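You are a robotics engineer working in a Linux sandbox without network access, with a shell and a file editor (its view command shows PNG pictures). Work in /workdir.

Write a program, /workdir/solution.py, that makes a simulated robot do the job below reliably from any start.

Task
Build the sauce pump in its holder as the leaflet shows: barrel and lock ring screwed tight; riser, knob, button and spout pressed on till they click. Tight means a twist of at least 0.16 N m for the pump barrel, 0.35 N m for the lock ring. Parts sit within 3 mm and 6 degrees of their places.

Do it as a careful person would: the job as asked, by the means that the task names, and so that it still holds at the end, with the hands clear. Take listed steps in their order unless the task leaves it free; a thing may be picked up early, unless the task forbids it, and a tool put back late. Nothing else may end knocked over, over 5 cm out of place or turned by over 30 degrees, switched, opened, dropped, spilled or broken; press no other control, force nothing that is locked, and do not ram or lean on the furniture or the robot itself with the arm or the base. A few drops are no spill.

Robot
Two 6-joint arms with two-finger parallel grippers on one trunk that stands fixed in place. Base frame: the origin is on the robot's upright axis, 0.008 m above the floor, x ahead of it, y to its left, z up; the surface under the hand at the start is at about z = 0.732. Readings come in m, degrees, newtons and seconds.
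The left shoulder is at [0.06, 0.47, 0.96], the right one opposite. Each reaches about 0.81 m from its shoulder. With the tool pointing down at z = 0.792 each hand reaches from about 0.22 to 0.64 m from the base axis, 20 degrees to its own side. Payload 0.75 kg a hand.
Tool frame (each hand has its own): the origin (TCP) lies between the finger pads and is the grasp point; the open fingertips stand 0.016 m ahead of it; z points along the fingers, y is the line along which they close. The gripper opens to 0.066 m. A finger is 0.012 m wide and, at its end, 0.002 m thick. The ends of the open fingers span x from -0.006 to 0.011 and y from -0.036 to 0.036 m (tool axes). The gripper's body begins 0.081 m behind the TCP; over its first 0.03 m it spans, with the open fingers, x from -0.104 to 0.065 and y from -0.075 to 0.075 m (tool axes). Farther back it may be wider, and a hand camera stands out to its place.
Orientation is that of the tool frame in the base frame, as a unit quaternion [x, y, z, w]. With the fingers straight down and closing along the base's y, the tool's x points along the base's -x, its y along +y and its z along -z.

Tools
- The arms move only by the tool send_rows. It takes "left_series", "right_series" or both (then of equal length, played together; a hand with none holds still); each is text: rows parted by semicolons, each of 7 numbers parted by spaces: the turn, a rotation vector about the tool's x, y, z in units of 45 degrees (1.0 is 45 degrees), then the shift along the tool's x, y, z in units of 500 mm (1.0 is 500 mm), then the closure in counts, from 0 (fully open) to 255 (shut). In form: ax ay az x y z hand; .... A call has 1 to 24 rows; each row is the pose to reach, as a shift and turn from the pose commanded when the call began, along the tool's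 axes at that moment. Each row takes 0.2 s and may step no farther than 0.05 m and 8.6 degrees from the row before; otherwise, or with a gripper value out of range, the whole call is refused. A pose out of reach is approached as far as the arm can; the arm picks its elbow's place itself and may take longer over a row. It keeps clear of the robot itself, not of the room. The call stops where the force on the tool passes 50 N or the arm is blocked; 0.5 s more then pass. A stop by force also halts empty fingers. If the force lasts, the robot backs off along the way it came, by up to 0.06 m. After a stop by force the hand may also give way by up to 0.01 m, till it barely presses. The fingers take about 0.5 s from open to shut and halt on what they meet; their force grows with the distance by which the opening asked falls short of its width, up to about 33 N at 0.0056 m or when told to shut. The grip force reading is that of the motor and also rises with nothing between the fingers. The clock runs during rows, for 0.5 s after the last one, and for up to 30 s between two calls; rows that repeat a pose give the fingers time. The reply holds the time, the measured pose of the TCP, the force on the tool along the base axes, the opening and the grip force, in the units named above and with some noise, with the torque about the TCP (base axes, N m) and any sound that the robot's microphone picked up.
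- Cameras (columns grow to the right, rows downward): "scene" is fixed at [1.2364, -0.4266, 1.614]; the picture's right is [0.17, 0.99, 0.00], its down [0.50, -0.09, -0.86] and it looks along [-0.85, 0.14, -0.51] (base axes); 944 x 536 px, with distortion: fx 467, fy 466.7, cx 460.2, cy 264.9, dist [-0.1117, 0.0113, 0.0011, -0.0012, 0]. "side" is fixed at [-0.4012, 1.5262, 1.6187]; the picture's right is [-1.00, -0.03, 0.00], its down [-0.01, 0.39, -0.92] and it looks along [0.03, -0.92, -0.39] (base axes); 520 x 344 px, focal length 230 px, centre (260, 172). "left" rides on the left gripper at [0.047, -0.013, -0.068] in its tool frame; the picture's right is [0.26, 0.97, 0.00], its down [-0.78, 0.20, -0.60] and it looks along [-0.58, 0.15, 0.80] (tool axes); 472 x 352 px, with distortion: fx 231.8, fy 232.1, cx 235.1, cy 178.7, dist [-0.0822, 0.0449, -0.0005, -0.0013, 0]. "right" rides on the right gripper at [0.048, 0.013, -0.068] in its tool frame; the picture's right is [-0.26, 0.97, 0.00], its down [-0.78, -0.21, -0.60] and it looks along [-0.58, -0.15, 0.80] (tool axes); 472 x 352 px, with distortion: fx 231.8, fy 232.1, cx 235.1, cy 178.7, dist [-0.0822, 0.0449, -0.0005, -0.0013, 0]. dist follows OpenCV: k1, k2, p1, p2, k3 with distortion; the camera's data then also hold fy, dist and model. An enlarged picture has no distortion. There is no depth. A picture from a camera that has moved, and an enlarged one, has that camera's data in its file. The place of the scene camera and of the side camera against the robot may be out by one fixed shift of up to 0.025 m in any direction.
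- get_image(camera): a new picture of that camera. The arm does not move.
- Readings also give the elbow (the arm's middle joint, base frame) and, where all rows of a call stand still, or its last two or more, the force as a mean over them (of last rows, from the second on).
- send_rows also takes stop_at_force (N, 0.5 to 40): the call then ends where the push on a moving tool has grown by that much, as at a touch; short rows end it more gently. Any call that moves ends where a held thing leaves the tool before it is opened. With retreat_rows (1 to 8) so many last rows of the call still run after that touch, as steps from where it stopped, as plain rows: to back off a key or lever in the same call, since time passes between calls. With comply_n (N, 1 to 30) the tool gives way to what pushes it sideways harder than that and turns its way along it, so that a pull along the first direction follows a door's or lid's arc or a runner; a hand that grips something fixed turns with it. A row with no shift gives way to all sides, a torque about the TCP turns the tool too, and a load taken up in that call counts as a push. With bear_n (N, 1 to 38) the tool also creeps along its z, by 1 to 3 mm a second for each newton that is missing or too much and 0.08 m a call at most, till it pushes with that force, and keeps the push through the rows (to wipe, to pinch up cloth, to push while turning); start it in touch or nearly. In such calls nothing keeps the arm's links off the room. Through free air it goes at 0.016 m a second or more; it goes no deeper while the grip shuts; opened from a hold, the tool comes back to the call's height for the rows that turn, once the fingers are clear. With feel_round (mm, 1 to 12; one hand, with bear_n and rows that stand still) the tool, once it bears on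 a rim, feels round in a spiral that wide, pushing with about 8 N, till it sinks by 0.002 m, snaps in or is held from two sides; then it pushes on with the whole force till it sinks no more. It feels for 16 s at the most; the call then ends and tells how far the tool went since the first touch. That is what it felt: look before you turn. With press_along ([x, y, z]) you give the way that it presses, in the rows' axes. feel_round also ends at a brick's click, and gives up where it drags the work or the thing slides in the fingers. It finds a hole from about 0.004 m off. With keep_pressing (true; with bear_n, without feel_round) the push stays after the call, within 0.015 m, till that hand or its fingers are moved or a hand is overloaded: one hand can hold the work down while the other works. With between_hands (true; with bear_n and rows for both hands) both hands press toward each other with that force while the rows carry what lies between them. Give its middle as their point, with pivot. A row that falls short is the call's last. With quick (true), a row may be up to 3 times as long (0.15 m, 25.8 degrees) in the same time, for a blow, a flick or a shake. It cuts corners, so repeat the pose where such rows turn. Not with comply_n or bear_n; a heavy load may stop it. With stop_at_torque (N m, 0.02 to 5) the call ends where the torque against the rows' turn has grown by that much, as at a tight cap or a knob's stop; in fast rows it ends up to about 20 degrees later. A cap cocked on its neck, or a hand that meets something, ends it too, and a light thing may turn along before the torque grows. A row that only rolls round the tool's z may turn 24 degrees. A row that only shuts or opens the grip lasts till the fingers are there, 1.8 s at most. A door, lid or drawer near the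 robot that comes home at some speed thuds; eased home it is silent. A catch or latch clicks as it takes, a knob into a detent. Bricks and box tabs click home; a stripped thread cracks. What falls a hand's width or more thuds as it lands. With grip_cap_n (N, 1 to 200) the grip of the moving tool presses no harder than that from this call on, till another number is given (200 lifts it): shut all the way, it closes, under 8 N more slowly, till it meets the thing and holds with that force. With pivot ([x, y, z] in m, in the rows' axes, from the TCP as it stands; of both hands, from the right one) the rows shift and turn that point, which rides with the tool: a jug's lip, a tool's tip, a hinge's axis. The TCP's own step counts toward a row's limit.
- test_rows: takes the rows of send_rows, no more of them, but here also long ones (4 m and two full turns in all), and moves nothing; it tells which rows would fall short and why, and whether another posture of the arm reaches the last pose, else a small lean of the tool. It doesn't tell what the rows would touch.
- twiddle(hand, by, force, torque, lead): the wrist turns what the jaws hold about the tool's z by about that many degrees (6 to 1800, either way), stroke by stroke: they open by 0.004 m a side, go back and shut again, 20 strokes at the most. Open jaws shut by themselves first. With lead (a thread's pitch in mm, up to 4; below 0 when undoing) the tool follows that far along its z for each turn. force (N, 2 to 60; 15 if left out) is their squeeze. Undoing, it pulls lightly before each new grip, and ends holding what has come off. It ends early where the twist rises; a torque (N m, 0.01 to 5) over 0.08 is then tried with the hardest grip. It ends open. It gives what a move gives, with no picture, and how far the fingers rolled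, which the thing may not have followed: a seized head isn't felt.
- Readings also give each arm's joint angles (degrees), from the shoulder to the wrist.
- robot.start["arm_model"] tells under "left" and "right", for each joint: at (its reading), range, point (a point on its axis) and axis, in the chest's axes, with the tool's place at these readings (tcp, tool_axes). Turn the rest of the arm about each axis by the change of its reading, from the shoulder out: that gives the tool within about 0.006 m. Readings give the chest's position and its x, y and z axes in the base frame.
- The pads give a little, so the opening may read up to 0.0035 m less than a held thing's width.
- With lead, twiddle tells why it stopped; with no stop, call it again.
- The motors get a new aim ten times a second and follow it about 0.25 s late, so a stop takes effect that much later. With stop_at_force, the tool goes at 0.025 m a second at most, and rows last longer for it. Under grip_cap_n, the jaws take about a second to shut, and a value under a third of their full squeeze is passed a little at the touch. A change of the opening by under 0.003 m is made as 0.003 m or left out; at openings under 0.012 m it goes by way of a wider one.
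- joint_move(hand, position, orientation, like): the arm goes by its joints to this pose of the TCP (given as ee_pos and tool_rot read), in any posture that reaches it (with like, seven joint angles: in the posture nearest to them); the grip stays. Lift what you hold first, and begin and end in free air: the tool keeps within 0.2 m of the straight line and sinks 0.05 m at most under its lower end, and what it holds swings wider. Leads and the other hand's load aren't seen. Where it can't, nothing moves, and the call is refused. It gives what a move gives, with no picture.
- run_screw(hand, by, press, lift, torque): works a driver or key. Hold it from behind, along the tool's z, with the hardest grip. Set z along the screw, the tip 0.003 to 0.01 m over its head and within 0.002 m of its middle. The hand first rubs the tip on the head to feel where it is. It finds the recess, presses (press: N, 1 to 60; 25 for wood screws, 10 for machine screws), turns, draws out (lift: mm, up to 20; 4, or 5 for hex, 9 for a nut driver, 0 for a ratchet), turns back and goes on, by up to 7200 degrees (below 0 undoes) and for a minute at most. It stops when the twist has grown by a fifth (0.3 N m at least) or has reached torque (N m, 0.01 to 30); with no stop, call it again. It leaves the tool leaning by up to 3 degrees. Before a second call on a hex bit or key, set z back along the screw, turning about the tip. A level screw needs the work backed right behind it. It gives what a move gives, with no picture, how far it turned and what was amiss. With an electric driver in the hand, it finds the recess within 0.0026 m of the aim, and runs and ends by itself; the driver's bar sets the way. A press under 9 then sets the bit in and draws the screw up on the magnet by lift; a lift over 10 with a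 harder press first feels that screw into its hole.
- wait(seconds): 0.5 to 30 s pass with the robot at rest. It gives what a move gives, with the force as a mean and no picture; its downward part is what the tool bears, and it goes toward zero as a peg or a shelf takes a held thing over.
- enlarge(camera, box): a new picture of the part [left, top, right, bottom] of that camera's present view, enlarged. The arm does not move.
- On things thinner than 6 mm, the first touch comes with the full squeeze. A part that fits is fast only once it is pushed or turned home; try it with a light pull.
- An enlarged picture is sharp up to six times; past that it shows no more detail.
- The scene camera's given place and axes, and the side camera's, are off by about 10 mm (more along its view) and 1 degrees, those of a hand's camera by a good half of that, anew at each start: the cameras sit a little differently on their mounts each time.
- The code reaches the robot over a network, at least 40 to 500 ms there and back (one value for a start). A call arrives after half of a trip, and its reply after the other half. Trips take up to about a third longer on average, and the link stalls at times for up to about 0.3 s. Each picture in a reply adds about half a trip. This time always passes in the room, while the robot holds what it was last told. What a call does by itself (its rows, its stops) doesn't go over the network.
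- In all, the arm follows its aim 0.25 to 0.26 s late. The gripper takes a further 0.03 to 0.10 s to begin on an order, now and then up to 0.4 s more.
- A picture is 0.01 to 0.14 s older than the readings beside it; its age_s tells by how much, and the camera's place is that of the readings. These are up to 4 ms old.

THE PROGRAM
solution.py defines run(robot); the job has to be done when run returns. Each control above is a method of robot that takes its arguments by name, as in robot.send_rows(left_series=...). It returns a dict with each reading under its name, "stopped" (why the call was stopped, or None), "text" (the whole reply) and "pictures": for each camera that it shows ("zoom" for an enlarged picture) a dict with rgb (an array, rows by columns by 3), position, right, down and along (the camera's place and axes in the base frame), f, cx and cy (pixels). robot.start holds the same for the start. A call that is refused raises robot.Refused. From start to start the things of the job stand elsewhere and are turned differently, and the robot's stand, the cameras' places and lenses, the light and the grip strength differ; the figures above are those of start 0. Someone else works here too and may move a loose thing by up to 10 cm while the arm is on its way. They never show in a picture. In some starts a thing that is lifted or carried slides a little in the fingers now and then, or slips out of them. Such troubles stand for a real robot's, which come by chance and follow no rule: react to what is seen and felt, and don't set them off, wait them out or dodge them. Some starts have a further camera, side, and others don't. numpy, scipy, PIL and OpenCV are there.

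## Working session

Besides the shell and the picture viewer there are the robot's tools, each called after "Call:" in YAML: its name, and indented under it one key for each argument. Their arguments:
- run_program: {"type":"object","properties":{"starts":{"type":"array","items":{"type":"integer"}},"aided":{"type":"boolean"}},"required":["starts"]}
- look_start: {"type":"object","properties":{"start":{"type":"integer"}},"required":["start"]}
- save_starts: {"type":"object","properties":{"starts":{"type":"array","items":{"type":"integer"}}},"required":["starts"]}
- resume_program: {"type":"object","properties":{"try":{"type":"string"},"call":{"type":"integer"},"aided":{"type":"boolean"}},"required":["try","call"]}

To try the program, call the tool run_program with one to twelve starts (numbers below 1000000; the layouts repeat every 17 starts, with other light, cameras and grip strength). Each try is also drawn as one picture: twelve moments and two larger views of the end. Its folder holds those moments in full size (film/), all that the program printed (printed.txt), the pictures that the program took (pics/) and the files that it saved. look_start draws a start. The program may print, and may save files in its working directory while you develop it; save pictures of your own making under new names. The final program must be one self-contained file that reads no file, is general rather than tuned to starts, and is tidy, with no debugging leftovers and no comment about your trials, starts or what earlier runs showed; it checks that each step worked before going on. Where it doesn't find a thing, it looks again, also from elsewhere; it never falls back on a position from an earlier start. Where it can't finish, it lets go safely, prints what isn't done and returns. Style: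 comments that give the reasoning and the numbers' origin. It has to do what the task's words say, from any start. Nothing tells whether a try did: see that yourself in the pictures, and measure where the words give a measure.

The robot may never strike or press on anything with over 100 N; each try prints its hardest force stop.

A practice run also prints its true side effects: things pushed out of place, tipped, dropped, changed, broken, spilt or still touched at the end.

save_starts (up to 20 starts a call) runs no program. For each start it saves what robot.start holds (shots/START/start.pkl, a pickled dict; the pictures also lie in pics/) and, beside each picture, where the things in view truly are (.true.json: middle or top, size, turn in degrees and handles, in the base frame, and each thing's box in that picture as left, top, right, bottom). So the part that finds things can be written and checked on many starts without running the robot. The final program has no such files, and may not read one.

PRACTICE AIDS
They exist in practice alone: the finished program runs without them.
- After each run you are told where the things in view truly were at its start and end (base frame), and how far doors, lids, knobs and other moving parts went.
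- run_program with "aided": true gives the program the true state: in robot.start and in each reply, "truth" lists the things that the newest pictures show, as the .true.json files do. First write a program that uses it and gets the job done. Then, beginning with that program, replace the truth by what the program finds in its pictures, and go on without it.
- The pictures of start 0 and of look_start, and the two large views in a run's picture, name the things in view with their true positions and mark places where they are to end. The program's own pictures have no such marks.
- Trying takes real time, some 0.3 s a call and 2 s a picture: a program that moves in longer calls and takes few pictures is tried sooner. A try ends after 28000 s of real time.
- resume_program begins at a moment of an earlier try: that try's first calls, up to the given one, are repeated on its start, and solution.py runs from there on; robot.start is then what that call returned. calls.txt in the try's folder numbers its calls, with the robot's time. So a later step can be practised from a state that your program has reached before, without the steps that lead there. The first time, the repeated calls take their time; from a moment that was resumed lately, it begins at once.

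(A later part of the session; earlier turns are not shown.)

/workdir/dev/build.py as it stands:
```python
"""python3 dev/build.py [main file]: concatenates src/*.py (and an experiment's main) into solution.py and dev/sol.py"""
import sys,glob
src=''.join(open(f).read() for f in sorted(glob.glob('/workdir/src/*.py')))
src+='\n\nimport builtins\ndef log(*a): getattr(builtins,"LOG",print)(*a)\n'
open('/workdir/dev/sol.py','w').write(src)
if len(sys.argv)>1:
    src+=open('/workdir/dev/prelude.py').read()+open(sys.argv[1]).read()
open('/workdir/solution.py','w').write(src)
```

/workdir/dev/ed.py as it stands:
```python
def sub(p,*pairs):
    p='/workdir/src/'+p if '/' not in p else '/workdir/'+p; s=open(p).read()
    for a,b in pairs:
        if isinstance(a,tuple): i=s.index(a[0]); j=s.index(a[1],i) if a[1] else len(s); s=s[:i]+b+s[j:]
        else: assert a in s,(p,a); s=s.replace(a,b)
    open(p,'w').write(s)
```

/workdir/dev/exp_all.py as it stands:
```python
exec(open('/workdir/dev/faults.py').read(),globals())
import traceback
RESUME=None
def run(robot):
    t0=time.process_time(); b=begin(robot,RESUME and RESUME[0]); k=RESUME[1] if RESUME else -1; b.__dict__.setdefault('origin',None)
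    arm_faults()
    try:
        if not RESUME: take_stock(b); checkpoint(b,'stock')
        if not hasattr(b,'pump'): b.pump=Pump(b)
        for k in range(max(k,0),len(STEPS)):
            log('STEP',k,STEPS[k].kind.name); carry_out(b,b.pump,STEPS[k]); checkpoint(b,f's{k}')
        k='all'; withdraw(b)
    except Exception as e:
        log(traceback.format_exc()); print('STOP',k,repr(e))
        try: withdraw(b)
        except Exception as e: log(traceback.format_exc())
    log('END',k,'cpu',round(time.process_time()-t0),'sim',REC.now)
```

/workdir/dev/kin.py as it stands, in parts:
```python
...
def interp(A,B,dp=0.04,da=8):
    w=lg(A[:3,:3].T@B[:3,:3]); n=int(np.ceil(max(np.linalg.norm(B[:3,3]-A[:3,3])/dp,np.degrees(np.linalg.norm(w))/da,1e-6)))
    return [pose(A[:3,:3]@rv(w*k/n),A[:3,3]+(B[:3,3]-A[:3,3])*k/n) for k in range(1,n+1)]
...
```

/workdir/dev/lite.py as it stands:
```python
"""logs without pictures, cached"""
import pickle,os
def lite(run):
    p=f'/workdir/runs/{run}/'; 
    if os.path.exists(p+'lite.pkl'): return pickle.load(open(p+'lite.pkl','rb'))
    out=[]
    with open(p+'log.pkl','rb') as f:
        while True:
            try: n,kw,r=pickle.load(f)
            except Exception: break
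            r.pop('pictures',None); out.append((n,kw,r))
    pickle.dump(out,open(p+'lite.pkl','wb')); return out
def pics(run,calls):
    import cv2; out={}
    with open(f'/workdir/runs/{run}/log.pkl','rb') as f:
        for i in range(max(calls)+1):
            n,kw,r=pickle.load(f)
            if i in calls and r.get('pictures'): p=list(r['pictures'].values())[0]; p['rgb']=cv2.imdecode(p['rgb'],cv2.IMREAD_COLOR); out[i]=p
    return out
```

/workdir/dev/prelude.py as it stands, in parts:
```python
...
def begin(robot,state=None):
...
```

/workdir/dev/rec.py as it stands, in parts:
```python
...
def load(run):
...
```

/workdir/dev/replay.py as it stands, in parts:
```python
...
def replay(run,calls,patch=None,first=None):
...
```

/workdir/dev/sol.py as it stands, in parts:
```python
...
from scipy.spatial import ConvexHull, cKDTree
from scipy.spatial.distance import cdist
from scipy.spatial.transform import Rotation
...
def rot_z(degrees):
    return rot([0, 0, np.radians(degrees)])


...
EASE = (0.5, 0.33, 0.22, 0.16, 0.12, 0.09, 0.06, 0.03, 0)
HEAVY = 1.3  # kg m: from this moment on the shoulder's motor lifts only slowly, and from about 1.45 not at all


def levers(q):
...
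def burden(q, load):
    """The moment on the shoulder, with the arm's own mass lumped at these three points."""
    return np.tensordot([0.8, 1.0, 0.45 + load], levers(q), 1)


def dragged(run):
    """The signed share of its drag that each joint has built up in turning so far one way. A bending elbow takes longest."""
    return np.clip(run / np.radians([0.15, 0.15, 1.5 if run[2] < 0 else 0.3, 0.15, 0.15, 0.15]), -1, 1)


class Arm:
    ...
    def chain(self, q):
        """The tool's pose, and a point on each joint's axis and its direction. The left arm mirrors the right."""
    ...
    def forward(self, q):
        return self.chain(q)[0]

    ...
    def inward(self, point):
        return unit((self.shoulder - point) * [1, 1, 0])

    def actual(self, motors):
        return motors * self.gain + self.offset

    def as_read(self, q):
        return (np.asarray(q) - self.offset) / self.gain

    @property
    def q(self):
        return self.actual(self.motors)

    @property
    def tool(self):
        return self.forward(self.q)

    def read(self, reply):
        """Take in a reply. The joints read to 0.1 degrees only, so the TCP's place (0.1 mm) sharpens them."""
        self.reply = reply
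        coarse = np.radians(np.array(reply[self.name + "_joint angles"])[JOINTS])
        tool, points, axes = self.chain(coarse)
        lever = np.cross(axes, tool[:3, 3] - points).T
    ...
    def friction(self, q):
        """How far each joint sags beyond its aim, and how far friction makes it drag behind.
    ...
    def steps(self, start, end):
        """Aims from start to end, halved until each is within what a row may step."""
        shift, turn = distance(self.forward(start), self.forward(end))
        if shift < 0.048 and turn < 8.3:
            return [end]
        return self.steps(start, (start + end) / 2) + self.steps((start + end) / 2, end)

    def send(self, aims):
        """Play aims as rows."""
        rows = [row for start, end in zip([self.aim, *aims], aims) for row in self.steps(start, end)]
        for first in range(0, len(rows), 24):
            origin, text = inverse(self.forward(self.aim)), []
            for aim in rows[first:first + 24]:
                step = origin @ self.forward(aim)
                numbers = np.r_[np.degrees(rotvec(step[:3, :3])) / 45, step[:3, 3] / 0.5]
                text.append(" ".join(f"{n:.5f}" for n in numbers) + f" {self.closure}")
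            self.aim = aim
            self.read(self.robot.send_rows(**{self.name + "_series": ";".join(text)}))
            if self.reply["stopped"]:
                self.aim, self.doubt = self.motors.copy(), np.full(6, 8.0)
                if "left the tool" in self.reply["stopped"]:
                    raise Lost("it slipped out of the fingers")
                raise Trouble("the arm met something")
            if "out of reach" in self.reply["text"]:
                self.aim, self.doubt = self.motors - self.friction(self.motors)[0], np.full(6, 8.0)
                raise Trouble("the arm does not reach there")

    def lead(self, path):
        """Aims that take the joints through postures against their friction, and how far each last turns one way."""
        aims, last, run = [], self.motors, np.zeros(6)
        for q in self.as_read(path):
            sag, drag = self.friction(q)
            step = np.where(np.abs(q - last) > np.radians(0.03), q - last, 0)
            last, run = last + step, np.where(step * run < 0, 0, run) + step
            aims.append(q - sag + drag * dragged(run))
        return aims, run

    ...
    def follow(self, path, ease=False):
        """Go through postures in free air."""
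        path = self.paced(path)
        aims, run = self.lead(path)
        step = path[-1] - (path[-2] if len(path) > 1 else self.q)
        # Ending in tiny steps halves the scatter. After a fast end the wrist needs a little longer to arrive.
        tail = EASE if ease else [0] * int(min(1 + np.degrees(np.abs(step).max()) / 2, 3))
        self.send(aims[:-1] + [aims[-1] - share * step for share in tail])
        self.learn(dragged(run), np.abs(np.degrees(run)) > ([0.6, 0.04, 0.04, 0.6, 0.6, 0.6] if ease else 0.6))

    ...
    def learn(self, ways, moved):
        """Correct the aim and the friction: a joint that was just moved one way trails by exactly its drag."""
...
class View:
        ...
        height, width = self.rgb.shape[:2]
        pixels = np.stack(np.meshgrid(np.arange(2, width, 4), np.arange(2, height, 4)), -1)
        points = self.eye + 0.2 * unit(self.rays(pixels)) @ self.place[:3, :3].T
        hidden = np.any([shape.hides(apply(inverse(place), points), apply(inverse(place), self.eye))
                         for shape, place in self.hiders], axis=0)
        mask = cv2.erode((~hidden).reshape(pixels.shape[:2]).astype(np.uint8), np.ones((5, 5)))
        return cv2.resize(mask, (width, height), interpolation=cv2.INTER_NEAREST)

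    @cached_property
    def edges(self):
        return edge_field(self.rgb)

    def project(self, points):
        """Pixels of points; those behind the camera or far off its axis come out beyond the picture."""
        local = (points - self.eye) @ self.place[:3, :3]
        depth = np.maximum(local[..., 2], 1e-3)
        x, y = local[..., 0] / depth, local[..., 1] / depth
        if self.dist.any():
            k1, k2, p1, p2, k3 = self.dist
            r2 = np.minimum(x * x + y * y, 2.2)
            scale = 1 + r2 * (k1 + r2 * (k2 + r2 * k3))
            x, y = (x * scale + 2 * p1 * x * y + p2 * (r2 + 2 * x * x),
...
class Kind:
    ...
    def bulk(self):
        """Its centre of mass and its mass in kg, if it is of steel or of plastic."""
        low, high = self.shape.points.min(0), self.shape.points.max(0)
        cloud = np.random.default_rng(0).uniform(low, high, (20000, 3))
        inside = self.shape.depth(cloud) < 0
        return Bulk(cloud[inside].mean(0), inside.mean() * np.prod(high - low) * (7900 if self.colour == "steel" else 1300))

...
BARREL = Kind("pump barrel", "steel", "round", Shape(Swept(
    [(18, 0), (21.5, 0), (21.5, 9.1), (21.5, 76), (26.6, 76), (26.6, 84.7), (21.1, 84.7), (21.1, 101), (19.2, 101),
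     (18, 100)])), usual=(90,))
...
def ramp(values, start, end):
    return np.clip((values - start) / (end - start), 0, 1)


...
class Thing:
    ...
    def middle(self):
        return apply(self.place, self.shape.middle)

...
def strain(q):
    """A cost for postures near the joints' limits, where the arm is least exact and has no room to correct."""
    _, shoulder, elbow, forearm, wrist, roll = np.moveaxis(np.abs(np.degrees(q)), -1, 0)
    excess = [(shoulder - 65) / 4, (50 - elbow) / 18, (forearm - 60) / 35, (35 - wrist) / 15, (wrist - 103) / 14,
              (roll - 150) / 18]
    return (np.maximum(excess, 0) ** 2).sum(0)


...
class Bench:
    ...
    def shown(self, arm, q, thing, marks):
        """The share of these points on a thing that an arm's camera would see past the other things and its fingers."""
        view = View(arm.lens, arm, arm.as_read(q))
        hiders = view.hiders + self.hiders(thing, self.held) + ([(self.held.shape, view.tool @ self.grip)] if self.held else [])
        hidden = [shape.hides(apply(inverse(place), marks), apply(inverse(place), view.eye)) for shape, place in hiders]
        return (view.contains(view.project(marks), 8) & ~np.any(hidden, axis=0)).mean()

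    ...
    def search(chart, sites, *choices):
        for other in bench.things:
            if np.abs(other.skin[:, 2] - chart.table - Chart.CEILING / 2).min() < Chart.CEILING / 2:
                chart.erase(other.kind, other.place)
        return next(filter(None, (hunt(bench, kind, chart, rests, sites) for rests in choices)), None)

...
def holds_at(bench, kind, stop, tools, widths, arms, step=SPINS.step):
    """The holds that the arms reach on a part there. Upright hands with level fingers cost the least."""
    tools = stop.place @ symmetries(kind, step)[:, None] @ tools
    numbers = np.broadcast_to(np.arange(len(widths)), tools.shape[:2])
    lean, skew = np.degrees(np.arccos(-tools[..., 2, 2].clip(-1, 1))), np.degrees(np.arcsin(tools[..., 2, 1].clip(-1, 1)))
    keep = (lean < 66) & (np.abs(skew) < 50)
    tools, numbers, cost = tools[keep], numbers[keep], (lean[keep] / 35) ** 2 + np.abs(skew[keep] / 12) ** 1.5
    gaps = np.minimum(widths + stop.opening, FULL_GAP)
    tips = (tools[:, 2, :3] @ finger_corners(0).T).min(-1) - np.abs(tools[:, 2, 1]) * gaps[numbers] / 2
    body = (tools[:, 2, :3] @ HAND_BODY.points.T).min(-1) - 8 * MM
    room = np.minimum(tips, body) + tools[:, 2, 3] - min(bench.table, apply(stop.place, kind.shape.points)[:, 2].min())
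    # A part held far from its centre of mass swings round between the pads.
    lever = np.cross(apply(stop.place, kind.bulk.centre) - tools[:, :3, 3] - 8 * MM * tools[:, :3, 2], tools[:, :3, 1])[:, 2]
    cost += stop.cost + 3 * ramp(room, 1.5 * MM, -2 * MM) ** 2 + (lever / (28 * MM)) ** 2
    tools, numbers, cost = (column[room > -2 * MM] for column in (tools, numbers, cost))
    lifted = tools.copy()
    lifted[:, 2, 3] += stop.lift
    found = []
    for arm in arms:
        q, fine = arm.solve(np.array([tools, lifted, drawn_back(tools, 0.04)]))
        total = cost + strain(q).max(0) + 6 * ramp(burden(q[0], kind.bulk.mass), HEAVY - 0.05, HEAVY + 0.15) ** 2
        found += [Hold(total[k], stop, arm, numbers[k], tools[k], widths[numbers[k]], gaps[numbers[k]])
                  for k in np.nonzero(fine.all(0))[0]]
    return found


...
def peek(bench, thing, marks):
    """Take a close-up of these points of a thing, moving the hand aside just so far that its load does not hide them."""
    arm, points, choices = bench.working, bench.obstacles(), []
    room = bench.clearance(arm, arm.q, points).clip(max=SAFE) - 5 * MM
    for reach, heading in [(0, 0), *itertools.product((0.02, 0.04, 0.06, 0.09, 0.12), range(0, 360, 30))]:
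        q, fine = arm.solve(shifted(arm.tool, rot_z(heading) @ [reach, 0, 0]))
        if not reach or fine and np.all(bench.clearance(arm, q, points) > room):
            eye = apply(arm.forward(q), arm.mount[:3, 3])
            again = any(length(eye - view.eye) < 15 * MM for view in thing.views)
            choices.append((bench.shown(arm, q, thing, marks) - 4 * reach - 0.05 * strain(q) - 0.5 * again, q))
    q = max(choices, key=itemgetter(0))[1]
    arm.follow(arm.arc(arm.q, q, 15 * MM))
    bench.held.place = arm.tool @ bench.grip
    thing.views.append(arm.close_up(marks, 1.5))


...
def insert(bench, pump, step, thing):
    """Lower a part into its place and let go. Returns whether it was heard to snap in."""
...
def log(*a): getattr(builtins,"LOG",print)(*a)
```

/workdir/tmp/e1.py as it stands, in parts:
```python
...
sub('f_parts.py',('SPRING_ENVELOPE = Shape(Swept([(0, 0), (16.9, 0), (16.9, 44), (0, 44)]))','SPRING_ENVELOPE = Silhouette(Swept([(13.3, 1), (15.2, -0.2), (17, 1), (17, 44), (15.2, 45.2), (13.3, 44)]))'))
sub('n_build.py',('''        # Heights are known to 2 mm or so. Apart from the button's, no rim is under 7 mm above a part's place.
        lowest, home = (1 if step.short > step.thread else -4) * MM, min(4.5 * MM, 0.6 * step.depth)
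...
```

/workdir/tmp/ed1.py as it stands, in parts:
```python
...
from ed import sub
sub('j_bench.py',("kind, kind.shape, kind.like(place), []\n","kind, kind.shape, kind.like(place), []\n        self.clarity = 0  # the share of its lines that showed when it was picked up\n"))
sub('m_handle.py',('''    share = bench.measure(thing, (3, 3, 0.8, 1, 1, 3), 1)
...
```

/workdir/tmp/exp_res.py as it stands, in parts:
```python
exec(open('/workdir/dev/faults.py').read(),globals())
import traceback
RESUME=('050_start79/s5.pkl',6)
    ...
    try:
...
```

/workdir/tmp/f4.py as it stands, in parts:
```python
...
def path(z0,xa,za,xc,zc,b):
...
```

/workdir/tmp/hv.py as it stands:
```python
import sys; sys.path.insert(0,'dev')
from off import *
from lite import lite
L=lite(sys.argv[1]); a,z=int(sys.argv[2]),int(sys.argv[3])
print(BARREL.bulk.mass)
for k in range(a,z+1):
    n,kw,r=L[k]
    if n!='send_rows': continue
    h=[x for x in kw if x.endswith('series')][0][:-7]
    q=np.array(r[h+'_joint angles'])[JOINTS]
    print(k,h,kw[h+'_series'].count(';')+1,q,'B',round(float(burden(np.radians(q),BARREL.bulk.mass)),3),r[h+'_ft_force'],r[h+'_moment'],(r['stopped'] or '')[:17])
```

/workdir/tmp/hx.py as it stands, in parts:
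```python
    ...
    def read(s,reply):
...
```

```bash
cd /workdir && export OMP_NUM_THREADS=1 && cat > tmp/hy.py <<'E'
import sys,re; sys.path.insert(0,'dev')
from replay import *
import numpy as np
np.set_printoptions(precision=1,suppress=True,linewidth=200)
run,a,z=sys.argv[1],int(sys.argv[2]),int(sys.argv[3])
def patch(G,R):
    s0=G['Arm'].send
    def send(s,aims):
        rows=[row for st,en in zip([s.aim,*aims],aims) for row in s.steps(st,en)]; q0=s.motors.copy()
        try: s0(s,aims)
        finally:
            if R.calls>=a and s.load:
                m=re.search(r'row (\d+)',s.reply['stopped'] or ''); k=int(m[1])-1 if m else -1
                ex=np.degrees(s.motors-rows[k]-sum(s.friction(s.motors)))[1]
                if m or ex>-.3: print(R.calls,len(rows),k,'sh',np.degrees([q0[1],s.motors[1],rows[k][1]]),'excess',round(ex,2),'dist',round(G['distance'](s.forward(rows[k]),s.forward(s.motors))[0]*1000),'stick',round(s.stickiness[1],2), s.reply['stopped'])
    G['Arm'].send=send
    print({k.name:round(k.bulk.mass,2) for k in G['PARTS']})
replay(run,[z],patch,a)
E
python3 tmp/hy.py 054_start100 218 287 2>&1 | grep -v "^\[" | cut -c1-220
```

```text
{'valve block': np.float64(0.17), 'valve ball': np.float64(0.02), 'pump barrel': np.float64(0.4), 'riser pipe': np.float64(0.19), 'return spring': np.float64(0.08), 'piston': np.float64(0.03), 'rod guide': np.float64(0.0
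224 4 -1 sh [61.28 60.88 54.53] excess 2.83 dist 60 stick 1.07 None
226 29 3 sh [60.88 60.89 51.11] excess 6.02 dist 94 stick 1.25 stopped in row 4 (right hand): the arm was blocked; the commanded pose is now the measured one
pump barrel: the arm met something
227 30 5 sh [60.89 60.56 49.94] excess 6.87 dist 106 stick 1.25 stopped in row 6 (right hand): the arm was blocked; the commanded pose is now the measured one
pump barrel: the arm met something
228 30 5 sh [60.56 60.03 49.69] excess 6.6 dist 100 stick 1.25 stopped in row 6 (right hand): the arm was blocked; the commanded pose is now the measured one
pump barrel: the arm met something
252 4 -1 sh [37.73 34.93 31.57] excess -0.06 dist 30 stick 1.25 None
257 13 -1 sh [48.28 45.95 40.87] excess 1.2 dist 56 stick 1.23 None
274 14 -1 sh [48.97 49.04 44.09] excess 0.84 dist 63 stick 1.32 None
275 14 -1 sh [49.04 49.06 43.55] excess 1.33 dist 66 stick 1.37 None
pump barrel: it has shifted in the fingers
276 3 -1 sh [49.06 49.04 43.73] excess 1.0 dist 57 stick 1.45 None
280 16 7 sh [52.65 52.66 45.87] excess 2.25 dist 71 stick 1.58 stopped in row 8 (right hand): the arm was blocked; the commanded pose is now the measured one
pump barrel: the arm met something
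283 16 9 sh [53.98 53.88 46.85] excess 2.49 dist 73 stick 1.58 stopped in row 10 (right hand): the arm was blocked; the commanded pose is now the measured one
pump barrel: the arm met something
286 15 8 sh [53.99 53.87 46.73] excess 2.6 dist 79 stick 1.58 stopped in row 9 (right hand): the arm was blocked; the commanded pose is now the measured one
pump barrel: the arm met something
054_start100 replay ended 286 Trouble('the arm met something')
```

```bash
cd /workdir && export OMP_NUM_THREADS=1 && sed -i 's/    print({k.name.*//; s/ex>-.3/ex>.1/; s/.stick.,round(s.stickiness\[1\],2)/"stick",round(s.stickiness[1],2),"B",round(float(G["burden"](s.motors,s.load)),2),"load",round(s.load,2)/' tmp/hy.py && for r in runs/054_start1{04,10,11,12,13,14,15,16} runs/054_start81; do n=$(basename $r); a=$(grep -o "^\[[0-9]*\] STEP 3 " $r/log.txt | tr -dc '0-9 ' | cut -d' ' -f1); z=$(grep -m1 -o "^\[[0-9]*\]  stroke" $r/log.txt | tr -dc '0-9'); echo "$n $((a+1)) $z"; done > tmp/list.txt; cat tmp/list.txt | xargs -P2 -L1 sh -c 'python3 tmp/hy.py $0 $1 $2 2>&1 | grep -v "^\[" | cut -c1-150 > tmp/hy_$0.txt'; tail -n 12 tmp/hy_054*.txt
```

```text
==> tmp/hy_054_start104.txt <==

==> tmp/hy_054_start110.txt <==

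==> tmp/hy_054_start111.txt <==
219 4 -1 sh [40.57 36.67 33.71] excess 0.21 dist 26 stick 0.89 B 1.0 load 0.4 None
227 30 -1 sh [61.22 53.05 47.95] excess 1.64 dist 59 stick 0.94 B 1.3 load 0.4 None

==> tmp/hy_054_start112.txt <==

==> tmp/hy_054_start113.txt <==

==> tmp/hy_054_start114.txt <==
193 5 -1 sh [60.49 57.89 54.08] excess 0.19 dist 37 stick 1.07 B 1.26 load 0.4 None
201 10 -1 sh [54.38 51.05 47.16] excess 0.33 dist 39 stick 1.07 B 1.26 load 0.4 None

==> tmp/hy_054_start115.txt <==
216 23 -1 sh [54.18 46.62 43.17] excess 0.16 dist 38 stick 0.89 B 1.26 load 0.4 None

==> tmp/hy_054_start116.txt <==

==> tmp/hy_054_start81.txt <==
260 34 -1 sh [58.65 46.89 43.41] excess 0.11 dist 40 stick 0.94 B 1.26 load 0.4 None
```

```bash
cd /workdir && grep -n "\.load\b\|holds_at" src/*.py dev/*.py | cut -c1-170; cat dev/go.sh; sed -n 1,200p dev/exp.py 2>/dev/null | grep -n "pkl" | head
```

```text
src/b_arm.py:44:        self.closure = self.snaps = self.load = 0
src/b_arm.py:148:        reach = levers(q) @ [0, 1, 1.05 * self.load]
src/b_arm.py:149:        return (np.radians([0, 2.4 * reach + 0.13, 0.4 + 0.55 * self.load, 0, 0, 0]),
src/b_arm.py:193:            pace = np.radians(max(18 * (HEAVY - burden(q, self.load)), 0.35))
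src/l_plan.py:83:def holds_at(bench, kind, stop, tools, widths, arms, step=SPINS.step):
src/l_plan.py:112:            for hold in holds_at(bench, thing.kind, stop, *grips(thing.kind)[:2], bench.arms, 5)]
src/l_plan.py:117:    return holds_at(bench, bench.held.kind, stop, inverse(bench.grip)[None], np.array([bench.width]), [bench.working])
src/l_plan.py:178:        for hold in holds_at(bench, kind, stop, tools, widths, bench.arms):
src/m_handle.py:95:    arm.load, start = thing.kind.bulk.mass, arm.tool
src/m_handle.py:99:        if arm.tool[2, 3] - start[2, 3] > 0.4 * lift or burden(arm.q, arm.load) < HEAVY:
src/m_handle.py:222:    arm.load = 0
src/m_handle.py:273:    arm.load = 0
dev/ba1.py:23:    V,M,z0=pickle.load(open(run+'/matches.pkl','rb')); D=data(M)
dev/ba2.py:61:    V,M,z0=pickle.load(open(run+'/matches.pkl','rb')); prep(V)
dev/ba3.py:5:V,M,z0=pickle.load(open(run+'/matches.pkl','rb')); prep(V)
dev/exp_a.py:5:    robot.start['pictures']=rec.load(run)[0][2]['pictures']
dev/exp_a.py:6:    arms=[Arm(robot,'left'),Arm(robot,'right')]; table,cal=pickle.load(open(run+'/cal.pkl','rb'))
dev/lite.py:5:    if os.path.exists(p+'lite.pkl'): return pickle.load(open(p+'lite.pkl','rb'))
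dev/lite.py:9:            try: n,kw,r=pickle.load(f)
dev/lite.py:17:            n,kw,r=pickle.load(f)
dev/mv9.py:6:M=pickle.load(open('/workdir/runs/009_start0/model.pkl','rb'))
dev/off.py:7:    L=rec.load(run)
dev/off.py:20:    t,cal=pickle.load(open(c,'rb'))
dev/off.py:32:    c=pickle.load(open(f,'rb')); c.views=views; return c
dev/off.py:37:    S=U(open(f'{run}/{name}','rb')).load()
dev/off.py:49:    return U(open(f'/workdir/runs/{run}/fits.pkl','rb')).load()
dev/plan_survey.py:3:class R: start=pickle.load(open('/workdir/shots/0/start.pkl','rb'))
dev/rec.py:31:            try: n,kw,r=pickle.load(f)
dev/rec.py:55:    return U(open(path,'rb')).load()
dev/replay.py:11:        n,k,r=pickle.load(s.f); s.calls+=1; s.latest=r.get('truth') or s.latest
dev/sol.py:151:        self.closure = self.snaps = self.load = 0
dev/sol.py:255:        reach = levers(q) @ [0, 1, 1.05 * self.load]
dev/sol.py:256:        return (np.radians([0, 2.4 * reach + 0.13, 0.4 + 0.55 * self.load, 0, 0, 0]),
dev/sol.py:300:            pace = np.radians(max(18 * (HEAVY - burden(q, self.load)), 0.35))
dev/sol.py:1743:def holds_at(bench, kind, stop, tools, widths, arms, step=SPINS.step):
dev/sol.py:1772:            for hold in holds_at(bench, thing.kind, stop, *grips(thing.kind)[:2], bench.arms, 5)]
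dev/sol.py:1777:    return holds_at(bench, bench.held.kind, stop, inverse(bench.grip)[None], np.array([bench.width]), [bench.working])
dev/sol.py:1838:        for hold in holds_at(bench, kind, stop, tools, widths, bench.arms):
dev/sol.py:1981:    arm.load, start = thing.kind.bulk.mass, arm.tool
dev/sol.py:1985:        if arm.tool[2, 3] - start[2, 3] > 0.4 * lift or burden(arm.q, arm.load) < HEAVY:
dev/sol.py:2108:    arm.load = 0
dev/sol.py:2159:    arm.load = 0
#!/bin/bash
# dev/go.sh            -> full run;  dev/go.sh 040_start17 s3 -> resume after checkpoint s3 (prints the call number)
cd /workdir; rm -rf tmp/fault_taken; mkdir tmp/fault_taken; echo faults: $(cat tmp/faults.txt | tr '\n' '|')
if [ -z "$1" ]; then python3 dev/build.py dev/exp_all.py; exit; fi
n=$([ "$2" = stock ] && echo 0 || echo $(( ${2#s} + 1 )))
sed "s|^RESUME=None|RESUME=('$1/$2.pkl',$n)|" dev/exp_all.py > tmp/exp_res.py; python3 dev/build.py tmp/exp_res.py
grep "checkpoint $2$" runs/$1/log.txt
```

```bash
cd /workdir && cat dev/exp_all.py; sed -n 40,60p dev/rec.py; sed -n 34,45p dev/off.py
```

```text
exec(open('/workdir/dev/faults.py').read(),globals())
import traceback
RESUME=None
def run(robot):
    t0=time.process_time(); b=begin(robot,RESUME and RESUME[0]); k=RESUME[1] if RESUME else -1; b.__dict__.setdefault('origin',None)
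    arm_faults()
    try:
        if not RESUME: take_stock(b); checkpoint(b,'stock')
        if not hasattr(b,'pump'): b.pump=Pump(b)
        for k in range(max(k,0),len(STEPS)):
            log('STEP',k,STEPS[k].kind.name); carry_out(b,b.pump,STEPS[k]); checkpoint(b,f's{k}')
        k='all'; withdraw(b)
    except Exception as e:
        log(traceback.format_exc()); print('STOP',k,repr(e))
        try: withdraw(b)
        except Exception as e: log(traceback.format_exc())
    log('END',k,'cpu',round(time.process_time()-t0),'sim',REC.now)
        if isinstance(v,type) and v.__module__==G['Arm'].__module__ or type(v).__name__ in('Shape','Kind'): out.setdefault(k,v)
    for k,v in G.items():
        add(k,v)
        if isinstance(v,dict) and k.isupper():
            for kk,vv in v.items(): add(f'{k}/{kk}',vv)
    return out
def save_state(obj,path,G):
    ids={id(v):k for k,v in _names(G).items()}
    class P(pickle.Pickler):
        def persistent_id(s,o): return 'robot' if isinstance(o,Rec) else ids.get(id(o))
    with open(path,'wb') as f: P(f).dump(obj)
def load_state(path,G,robot=None):
    names={**_names(G),'robot':robot}
    class U(pickle.Unpickler):
        def persistent_load(s,k): return names[k]
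    return U(open(path,'rb')).load()
    import sol
    class U(pickle.Unpickler):
        def persistent_load(s,k): return {**rec._names(vars(sol)),'robot':None}[k]
    S=U(open(f'{run}/{name}','rb')).load()
    for a in S['b'].arms: a.__dict__.setdefault('gain',np.ones(6))
    return S
def overlay(v,things,hiders=(),scale=1,g=0.7,cols=((0,255,255),(255,0,255),(255,255,0))):
    im=cv2.resize(gam(v.rgb,g),None,fx=scale,fy=scale,interpolation=cv2.INTER_CUBIC)
    for (sh,P),c in zip(things,cols*9):
        for p in Sighting(v,sh,P,[np.eye(4)],hiders).pixels: cv2.circle(im,tuple(np.round(((p+0.5)*scale-0.5)*8).astype(int)),8,c,-1,cv2.LINE_AA,3)
    return im
def fits(run):
```

```bash
cd /workdir && cat > tmp/e.py <<'E'
import sys; sys.path.insert(0,'dev')
from ed import sub
sub('b_arm.py',
("from about 1.45 not at all\n","from about 1.45 not at all\nPAYLOAD = 0.75\n"),
("        self.closure = self.snaps = self.load = 0\n","        self.closure, self.snaps, self.cargo, self.labours = 0, 0, None, False\n"),
("    @property\n    def q(self):","    @property\n    def load(self):\n        return self.cargo.mass if self.cargo else 0\n\n    @property\n    def q(self):"),
("""            if self.reply["stopped"]:
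""","""            self.weigh()
            if self.reply["stopped"]:
"""),
("    def lead(self, path):",'''    def weigh(self):
        """A shoulder that trails by more than friction explains is at its limit: a heavy load may be heavier than reckoned."""
        self.labours = self.load > 0.1 and (self.motors - self.aim - sum(self.friction(self.motors)))[1] > np.radians(0.8)
        if self.labours and burden(self.q, self.load) < HEAVY + 0.12:
            self.cargo.mass = min(1.3 * self.load, PAYLOAD)
            log(" heavier", self.load)

    def lead(self, path):'''),
("            pace = np.radians(max(18 * (HEAVY - burden(q, self.load)), 0.35))\n",
 "            pace = np.radians(np.interp(HEAVY - burden(q, self.load), (-0.1, 0.02, 0.5), (0.15, 0.35, 9)))\n"),
("        self.learn(dragged(run), np.abs","        if not self.labours:\n            self.learn(dragged(run), np.abs"))
sub('j_bench.py',
("    @property\n    def middle(self):","    @cached_property\n    def mass(self):\n        return self.kind.bulk.mass\n\n    @property\n    def middle(self):"))
sub('l_plan.py',
("def holds_at(bench, kind, stop,","def holds_at(bench, thing, stop,"),
('''cost the least."""
''','''cost the least."""
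    kind = thing.kind
'''),
("6 * ramp(burden(q[0], kind.bulk.mass), HEAVY - 0.05, HEAVY + 0.15) ** 2","150 * (burden(q[0], thing.mass) - HEAVY + 0.05).clip(0) ** 2"),
("holds_at(bench, thing.kind, stop","holds_at(bench, thing, stop"),
("holds_at(bench, bench.held.kind, stop","holds_at(bench, bench.held, stop"),
("in holds_at(bench, kind, stop","in holds_at(bench, thing, stop"))
sub('m_handle.py',
("    arm.load, start = thing.kind.bulk.mass, arm.tool\n    # What is too heavy to lift so far out is drawn nearer first.\n    for pull in (0, 0.03",
 "    arm.cargo, start = thing, arm.tool\n    # What is too heavy to lift so far out is given more time, and then drawn nearer.\n    for pull in (0, 0, 0.03"),
("or burden(arm.q, arm.load) < HEAVY:","or not arm.labours:"),
("bench.held\n    arm.load = 0\n","bench.held\n    arm.cargo = None\n"),
("None\n    arm.load = 0\n","None\n    arm.cargo = None\n"))
sub('n_build.py',
("    for reach, heading in [(0, 0)","    # Under a heavy load the shoulder is better left as it is.\n    toil = 4 * ramp(burden(arm.q, arm.load), HEAVY - 0.03, HEAVY + 0.12)\n    for reach, heading in [(0, 0)"),
("rot_z(heading) @ [reach, 0, 0]))","reach * rot_z(heading) @ arm.inward(arm.tool[:3, 3])))"),
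("            choices.append((bench.shown(arm, q, thing, marks) - 4 * reach - 0.05 * strain(q) - 0.5 * again, q))\n",
 "            cost = 4 * reach + 0.05 * strain(q) + 0.5 * again + toil * abs(q[1] - arm.q[1])\n            choices.append((bench.shown(arm, q, thing, marks) - cost, q))\n"))
E
python3 tmp/e.py; grep -n "cached_property" src/a_geometry.py; sed -i "s|^    arm_faults()|    arm_faults()\n    for a in b.arms: a.__dict__.setdefault('cargo',None)|" dev/exp_all.py; grep -n "def begin" -A14 dev/*.py | grep -v sol.py | cut -c1-200 | head -20; dev/go.sh 054_start100 s2
```

```text
4:from functools import cache, cached_property
dev/prelude.py:11:def begin(robot,state=None):
dev/prelude.py-12-    global REC
dev/prelude.py-13-    REC=Rec(robot)
dev/prelude.py-14-    if state is None: return Bench(REC)
dev/prelude.py-15-    S=rec.load_state(glob.glob('/workdir/runs/'+state)[0],globals(),REC); REC.calls=S['calls']; REC.truth=S['truth']
dev/prelude.py-16-    for a in S['b'].arms:
dev/prelude.py-17-        a.snaps=0; a.__dict__.setdefault('gain',np.ones(6))
dev/prelude.py-18-        if not hasattr(a,'doubt'): a.doubt,a.stickiness=np.full(6,8.),np.ones(6)
dev/prelude.py-19-    return S['b']
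dev/prelude.py-20-def checkpoint(b,name='state'):
dev/prelude.py-21-    for t in b.things:
dev/prelude.py-22-        t.views=t.views[-4:]
dev/prelude.py-23-        for v in t.views: v.__dict__.pop('edges',None)
dev/prelude.py-24-    rec.save_state(dict(b=b,truth=REC.truth,calls=REC.calls),name+'.pkl',globals()); log('checkpoint',name)
dev/prelude.py-25-def true(name): return [(x['centre'],x['yaw'],x['tilt'],x['foot_top_z']) for x in REC.latest if name in x['name']]
faults:
[217] checkpoint s2
```

```bash
cd /workdir && sed -i 's/range(max(k,0),len(STEPS))/range(max(k,0),5)/' tmp/exp_res.py && python3 dev/build.py tmp/exp_res.py
```

```text
(no output)
```

Call:
resume_program:
  try: "054_start100"
  call: 217
  aided: true

```text
start 100: the program ran to its end; ended at 739 s after 50 calls; force stops 0; side effects: sp barrel is still touched; picture: runs/055_start100/film.png
truly, at the start (base frame, m): valve block middle [0.444, 0.127, 0.758], turned -175.0 degrees; valve ball middle [0.651, -0.158, 0.749], turned -8.0 degrees; valve ball middle [0.611, -0.076, 0.749], turned -56.0 degrees; return spring middle [0.645, 0.198, 0.764], turned 157.0 degrees; piston middle [0.487, 0.265, 0.794], turned 12.0 degrees; rod guide middle [0.548, 0.155, 0.753], turned -95.0 degrees; pump lid middle [0.399, -0.253, 0.748], turned -82.0 degrees; portion ring middle [0.475, -0.402, 0.746], turned 26.0 degrees; portion ring middle [0.324, -0.535, 0.746], turned -85.0 degrees; pump barrel middle [0.334, -0.046, 0.766], turned -61.0 degrees; riser pipe middle [0.359, -0.453, 0.756], turned 18.0 degrees; lock ring middle [0.621, 0.068, 0.752], turned -95.0 degrees; pump knob middle [0.57, -0.163, 0.753], turned -141.0 degrees; colour button middle [0.389, -0.372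, 0.749], turned 69.0 degrees; spout middle [0.645, -0.308, 0.754], turned -111.0 degrees; drying board middle [0.594, -0.325, 0.752], turned -78.0 degrees
truly, at the end (base frame, m): valve block middle [0.493, -0.049, 0.763], turned -91.0 degrees; valve ball middle [0.495, -0.021, 0.766], turned 63.0 degrees; return spring middle [0.594, 0.135, 0.764], turned 157.0 degrees; piston middle [0.487, 0.265, 0.794], turned 12.0 degrees; rod guide middle [0.548, 0.155, 0.753], turned -95.0 degrees; pump lid middle [0.399, -0.253, 0.748], turned -82.0 degrees; pump barrel middle [0.478, -0.039, 0.835], turned -169.0 degrees; riser pipe middle [0.359, -0.453, 0.756], turned 18.0 degrees; lock ring middle [0.621, 0.068, 0.752], turned -95.0 degrees; pump knob middle [0.57, -0.163, 0.753], turned -141.0 degrees; spout middle [0.645, -0.308, 0.754], turned -111.0 degrees; drying board middle [0.594, -0.325, 0.752], turned -78.0 degrees; pump leaflet middle [0.783, 0.091, 0.874], turned -91.0 degrees
pump barrel: the arm met something
pump barrel: the arm met something
pump barrel: the arm met something
pump barrel: the arm met something
pump barrel: the arm met something
pump barrel: the arm met something
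pump barrel: the arm met something
STOP 3 Trouble('the arm met something')
```

```bash
cd /workdir && export OMP_NUM_THREADS=1 && cut -c1-170 runs/055_start100/log.txt | grep "^\[" | head -50; python3 tmp/hv.py 055_start100 5 49
```

```text
[217] FAULTS []
[217] STEP 3 pump barrel
[217] plan pump barrel 3.6
[217] hold right lean 35 [ 0.34 -0.05  0.77] pick [ 67.  61.  53. -27.  90. 134.]
[220]  hover 0.5 [-1.06 -2.17 -0.16] [-0.52  0.98 -0.  ]
[221]   settle [0.54 1.66 0.63]
[222]  gap 0.0424 0.043
[223]  heavier 0.5197735554157914
[224]  in hand 0.53 [ 0.1   0.37 -0.47] [-0.26  0.67 -0.32] 0.0424 [([0.333, -0.047, 0.79], -45.0, 86, [0.759, 0.82])] [0.335, -0.046, 0.788]
[224] plan pump barrel 2.6
[224] hold right lean 50 [ 0.49 -0.02  0.82] goal [ 56.  46.  79. -69.  33. -84.]
[229]  in hand 0.58 [-0.02 -0.03  0.02] [ 0.04 -0.11  0.05] 0.0424 [([0.497, -0.022, 0.849], -167.0, 1, [0.798, 0.9])] [0.498, -0.02, 0.848]
[231]  mouth 0.54 [-0.92 -0.52  0.33]
[232]  heavier 0.6757056220405289
[233]  heavier 0.75
[234]   settle [-0.19  1.27 -2.6 ]
[236]   settle [-3.48 -1.93 -6.85]
[237]   settle [1.59 4.24 1.68]
[238]   settle [-0.46 -0.63 -2.54]
[239]   settle [-0.91  0.7  -2.81]
[254]  path (0.8 1.2 10.2 F-3) (-0.7 -0.7 8.6 F-3) (1.4 1.8 10.9 F-4) (-0.0 0.9 9.2 F-4) (1.1 2.6 10.6 F-3) (-0.1 0.2 9.0 F-4) (-0.2 0.7 9.2 F-4) (0.9 1.0 10.2 F-2) (-0.3
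[258]  in hand 0.7 [-0.56  0.05 -0.08] [0.16 3.29 0.14] 0.0424 [([0.495, -0.02, 0.833], -167.0, 4, [0.78, 0.885])] [0.497, -0.018, 0.832]
[258]  path (1.4 2.9 10.8 F-2) (-0.6 -0.5 7.5 F-2) (0.7 2.7 10.2 F-3)
[260] TROUBLE the arm met something [([0.492, -0.023, 0.831], -167.0, 3, [0.779, 0.883])] stopped in row 24 (right hand): the arm was blocked; the commanded pose is now t
[260] plan pump barrel 7.5
[260] hold right lean 50 [ 0.49 -0.02  0.82] goal [37. 45. 83. 73. 28. 85.]
[261] TROUBLE the arm met something [([0.491, -0.024, 0.831], -167.0, 2, [0.779, 0.883])] stopped in row 20 (right hand): the arm was blocked; the commanded pose is now t
[261] plan pump barrel 7.5
[261] hold right lean 50 [ 0.49 -0.02  0.82] goal [37. 45. 83. 73. 28. 85.]
[262] TROUBLE the arm met something [([0.489, -0.025, 0.831], -167.0, 2, [0.78, 0.883])] stopped in row 19 (right hand): the arm was blocked; the commanded pose is now th
[262] plan pump barrel 13.8
[262] hold right lean 50 [ 0.34 -0.13  0.79] put [ 30.  38. 105.  63.  59.  45.]
[263] TROUBLE the arm met something [([0.487, -0.028, 0.831], -168.0, 3, [0.779, 0.884])] stopped in row 18 (right hand): the arm was blocked; the commanded pose is now t
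[263] plan pump barrel 7.5
[263] hold right lean 50 [ 0.49 -0.02  0.82] goal [37. 45. 83. 73. 28. 85.]
[264] TROUBLE the arm met something [([0.485, -0.031, 0.832], -168.0, 5, [0.779, 0.886])] stopped in row 19 (right hand): the arm was blocked; the commanded pose is now t
[264] plan pump barrel 7.5
[264] hold right lean 50 [ 0.49 -0.02  0.82] goal [37. 45. 83. 73. 28. 85.]
[265] TROUBLE the arm met something [([0.482, -0.034, 0.833], -169.0, 7, [0.778, 0.887])] stopped in row 20 (right hand): the arm was blocked; the commanded pose is now t
[265] plan pump barrel 7.5
[265] hold right lean 50 [ 0.49 -0.02  0.82] goal [37. 45. 83. 73. 28. 85.]
[266] TROUBLE the arm met something [([0.479, -0.037, 0.833], -169.0, 9, [0.777, 0.889])] stopped in row 19 (right hand): the arm was blocked; the commanded pose is now t
[266] Traceback (most recent call last):
[267] Traceback (most recent call last):
[267] END 3 cpu 22 sim 738.5
0.3998258118583011
5 right 1 [ 66.9  61.7  51.5 -27.4  91.4 136.9] B 1.222 [0.9, 6.0, 3.8] [-0.1, 0.09, -0.12] 
6 right 4 [ 67.   59.4  51.5 -27.2  94.2 135.4] B 1.218 [2.9, 7.5, -11.5] [0.09, -0.1, 0.07] 
8 right 24 [ 65.   50.7  53.1 -33.1  91.8  91.4] B 1.216 [6.5, 14.6, -7.7] [-0.09, 0.06, -0.11] 
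9 right 24 [ 60.9  46.2  64.1 -44.   68.4  13.3] B 1.223 [6.7, 12.7, -7.9] [-0.01, 0.07, -0.14] 
10 right 24 [ 56.6  41.7  75.  -54.9  45.  -65.5] B 1.22 [5.8, 9.5, -9.2] [-0.08, 0.04, -0.11] 
11 right 12 [ 55.2  43.1  79.4 -63.5  35.4 -86. ] B 1.22 [0.9, 2.1, -2.0] [-0.04, 0.05, -0.15] 
13 right 6 [  51.2   52.5   61.5  -51.7   37.4 -102.4] B 1.332 [-8.0, -8.9, -3.9] [-0.14, 0.0, -0.11] 
15 right 24 [ 52.7  49.8  69.6 -57.5  35.8 -94.6] B 1.287 [13.0, 15.0, -12.5] [0.01, 0.05, -0.16] 
16 right 20 [ 55.2  45.2  79.2 -64.5  35.  -85.4] B 1.225 [10.7, 14.6, -12.9] [-0.01, 0.01, -0.01] 
17 right 12 [ 55.4  45.2  79.5 -66.9  34.5 -81.9] B 1.226 [6.3, 9.4, -11.5] [-0.1, 0.03, -0.07] 
18 right 24 [ 55.5  45.1  80.5 -67.5  34.2 -81.6] B 1.219 [-2.2, -3.6, -3.4] [-0.07, -0.05, -0.1] 
19 right 1 [ 55.5  45.1  80.5 -67.5  34.2 -81.6] B 1.219 [-3.4, -3.7, -3.3] [-0.11, -0.06, -0.09] 
20 right 24 [ 55.4  45.   79.1 -67.1  34.2 -81.8] B 1.229 [1.4, 2.5, -5.6] [-0.08, 0.05, -0.11] 
21 right 24 [ 55.3  45.   79.8 -66.7  34.5 -82.1] B 1.223 [0.8, -0.5, -4.1] [-0.11, 0.05, -0.13] 
22 right 23 [ 55.5  45.   80.  -67.6  34.2 -81.4] B 1.223 [0.3, 1.6, -4.5] [-0.1, 0.03, -0.15] 
23 right 6 [ 55.3  45.   80.  -68.2  34.  -80.3] B 1.224 [-3.5, -3.9, -2.7] [-0.06, 0.06, -0.14] 
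24 right 6 [ 55.3  45.   80.  -67.1  34.3 -81.8] B 1.223 [-4.0, -4.8, -2.8] [-0.08, 0.08, -0.15] 
25 right 6 [ 55.3  45.   80.  -68.8  33.9 -79.9] B 1.225 [-2.5, -2.7, -3.7] [-0.08, 0.06, -0.17] 
26 right 6 [ 55.3  45.   80.  -67.8  34.  -80.8] B 1.224 [0.7, 1.2, -3.7] [-0.09, 0.06, -0.14] 
27 right 6 [ 55.3  45.   80.  -68.8  33.7 -80. ] B 1.225 [-1.2, -1.0, -3.4] [-0.05, 0.03, -0.15] 
28 right 6 [ 55.3  45.   80.  -67.5  34.1 -81.3] B 1.223 [-5.2, -7.0, -3.6] [0.07, 0.05, 0.1] 
29 right 6 [ 55.3  45.   79.9 -67.4  34.  -81.6] B 1.224 [-5.6, -7.2, -3.7] [-0.11, 0.02, -0.07] 
30 right 6 [ 55.3  45.   79.9 -68.   34.1 -80.7] B 1.225 [-0.4, 0.0, -2.4] [-0.04, 0.07, -0.1] 
31 right 6 [ 55.3  45.2  79.9 -67.5  34.2 -81.2] B 1.224 [-1.4, -2.5, -2.6] [-0.08, 0.01, -0.08] 
32 right 6 [ 55.3  45.2  79.9 -69.   33.9 -79.5] B 1.226 [-1.0, -2.6, -2.9] [-0.07, 0.04, -0.15] 
33 right 6 [ 55.3  45.2  79.9 -68.3  34.  -80.4] B 1.225 [0.3, 1.0, -4.7] [-0.06, 0.06, -0.1] 
34 right 6 [ 55.3  45.2  79.9 -68.1  33.9 -80.6] B 1.225 [-3.4, -6.1, -2.8] [0.05, 0.07, 0.08] 
35 right 6 [ 55.3  45.2  79.9 -67.6  34.  -81.3] B 1.224 [-2.5, -1.5, -3.9] [-0.08, 0.03, -0.14] 
36 right 6 [ 55.3  45.2  79.9 -67.6  34.  -81.1] B 1.224 [-3.1, -4.8, -2.5] [-0.09, -0.07, 0.02] 
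37 right 6 [ 55.3  45.3  79.9 -67.9  34.  -80.7] B 1.225 [-3.1, -4.4, 0.5] [0.06, 0.07, 0.05] 
38 right 14 [ 55.4  45.1  79.9 -69.1  33.9 -79.7] B 1.226 [-1.5, -1.0, -2.4] [-0.06, 0.03, -0.18] 
39 right 13 [ 55.3  44.9  80.6 -68.2  33.9 -80.5] B 1.22 [-5.2, -6.1, -2.4] [-0.03, 0.03, -0.08] 
40 right 14 [ 55.3  44.9  80.4 -69.1  33.5 -79.5] B 1.223 [-3.6, -6.8, -3.0] [0.06, 0.04, 0.12] 
42 right 14 [ 55.4  44.9  79.9 -65.5  34.9 -84. ] B 1.221 [6.1, 9.5, -14.4] [0.09, 0.02, 0.11] 
43 right 24 [ 55.4  44.8  79.6 -64.2  35.1 -85. ] B 1.221 [1.3, 2.9, -1.7] [-0.07, 0.07, -0.12] stopped in row 24
44 right 24 [ 55.4  44.7  78.8 -60.3  36.3 -89.3] B 1.222 [1.3, 3.0, -3.1] [-0.11, 0.13, -0.08] stopped in row 20
45 right 24 [ 55.4  44.7  78.1 -56.9  37.3 -92.9] B 1.222 [1.5, 2.4, -1.3] [-0.03, 0.16, -0.07] stopped in row 19
46 right 24 [ 55.4  44.6  77.5 -54.1  38.8 -95.8] B 1.22 [1.1, 1.0, -2.7] [-0.06, 0.09, -0.07] stopped in row 18
47 right 24 [ 55.4  44.4  76.7 -50.9  40.7 -99.3] B 1.219 [0.9, 2.2, -4.1] [-0.12, 0.06, -0.07] stopped in row 19
48 right 24 [  55.4   44.4   75.7  -47.7   43.  -102.9] B 1.218 [2.0, 1.9, -3.8] [-0.15, 0.06, -0.1] stopped in row 20
49 right 24 [  55.4   44.4   74.9  -45.    45.  -106.2] B 1.217 [2.1, 2.6, -4.2] [-0.13, 0.06, -0.07] stopped in row 19
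```

```bash
cd /workdir && tail -9 runs/055_start100/calls.txt | cut -c1-100; cat > tmp/exp_j.py <<'E'
def run(robot):
    b=begin(robot,'054_start100/s2.pkl'); a=b.arms[1]; a.read(robot.start); a.aim=a.motors.copy()
    a.cargo=[t for t in b.things if t.kind is BARREL][0]; a.cargo.mass=.75
    def show(tag):
        T,J,A=a.chain(a.motors); tau=np.cross(A,T[:3,3]-J)@a.force+A@a.moment
        print(tag,round(a.reply['time_s'],1),np.degrees(a.motors[[1,2,3,4]]).round(2),'lag',np.degrees(a.motors-a.aim)[1].round(1),'tau',tau[1].round(1),'z',a.tool[2,3].round(3))
    def go(tag,lead,jog):
        q=a.motors.copy(); sag=a.friction(q)[0]
        try: a.send([q-np.radians([0,lead,np.degrees(sag[2])+j,0,0,0]) for j in jog])
        except Trouble as e: tag+=' blocked'
        show(tag)
    show('start')
    go('up elbow',2.5,[2,4,6,6,6])
    go('plain5',5,[0]*10); go('plain6',6,[0]*10); go('rest',2.5,[0]*3)
    go('jog1',5.5,[1,0]*5); go('rest',2.5,[0]*3)
    go('jog2',5.5,[2,0]*5); go('rest',2.5,[0]*3)
    go('jog22',5.5,[2,2,0,0]*3); go('rest',2.5,[0]*3)
    go('jog44',5.5,[4,4,0,0]*3); go('rest',2.5,[0]*3)
    go('plain5',5.5,[0]*10)
    go('dip',-.3,[2]*4); go('plain5',5.5,[0]*10)
    go('rest',1.2,[0]*3)
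    for k in range(3):
        a.read(REC.wait(seconds=30)); show('wait'); go('plain5',5.5,[0]*10); go('rest',1.2,[0]*3)
E
python3 dev/build.py tmp/exp_j.py
```

```text
259 687.3 s send_rows
260 693.1 s send_rows
261 700.2 s send_rows
262 706.7 s send_rows
263 713.1 s send_rows
264 719.6 s send_rows
265 726.6 s send_rows
266 733.1 s send_rows
267 738.5 s send_rows
```

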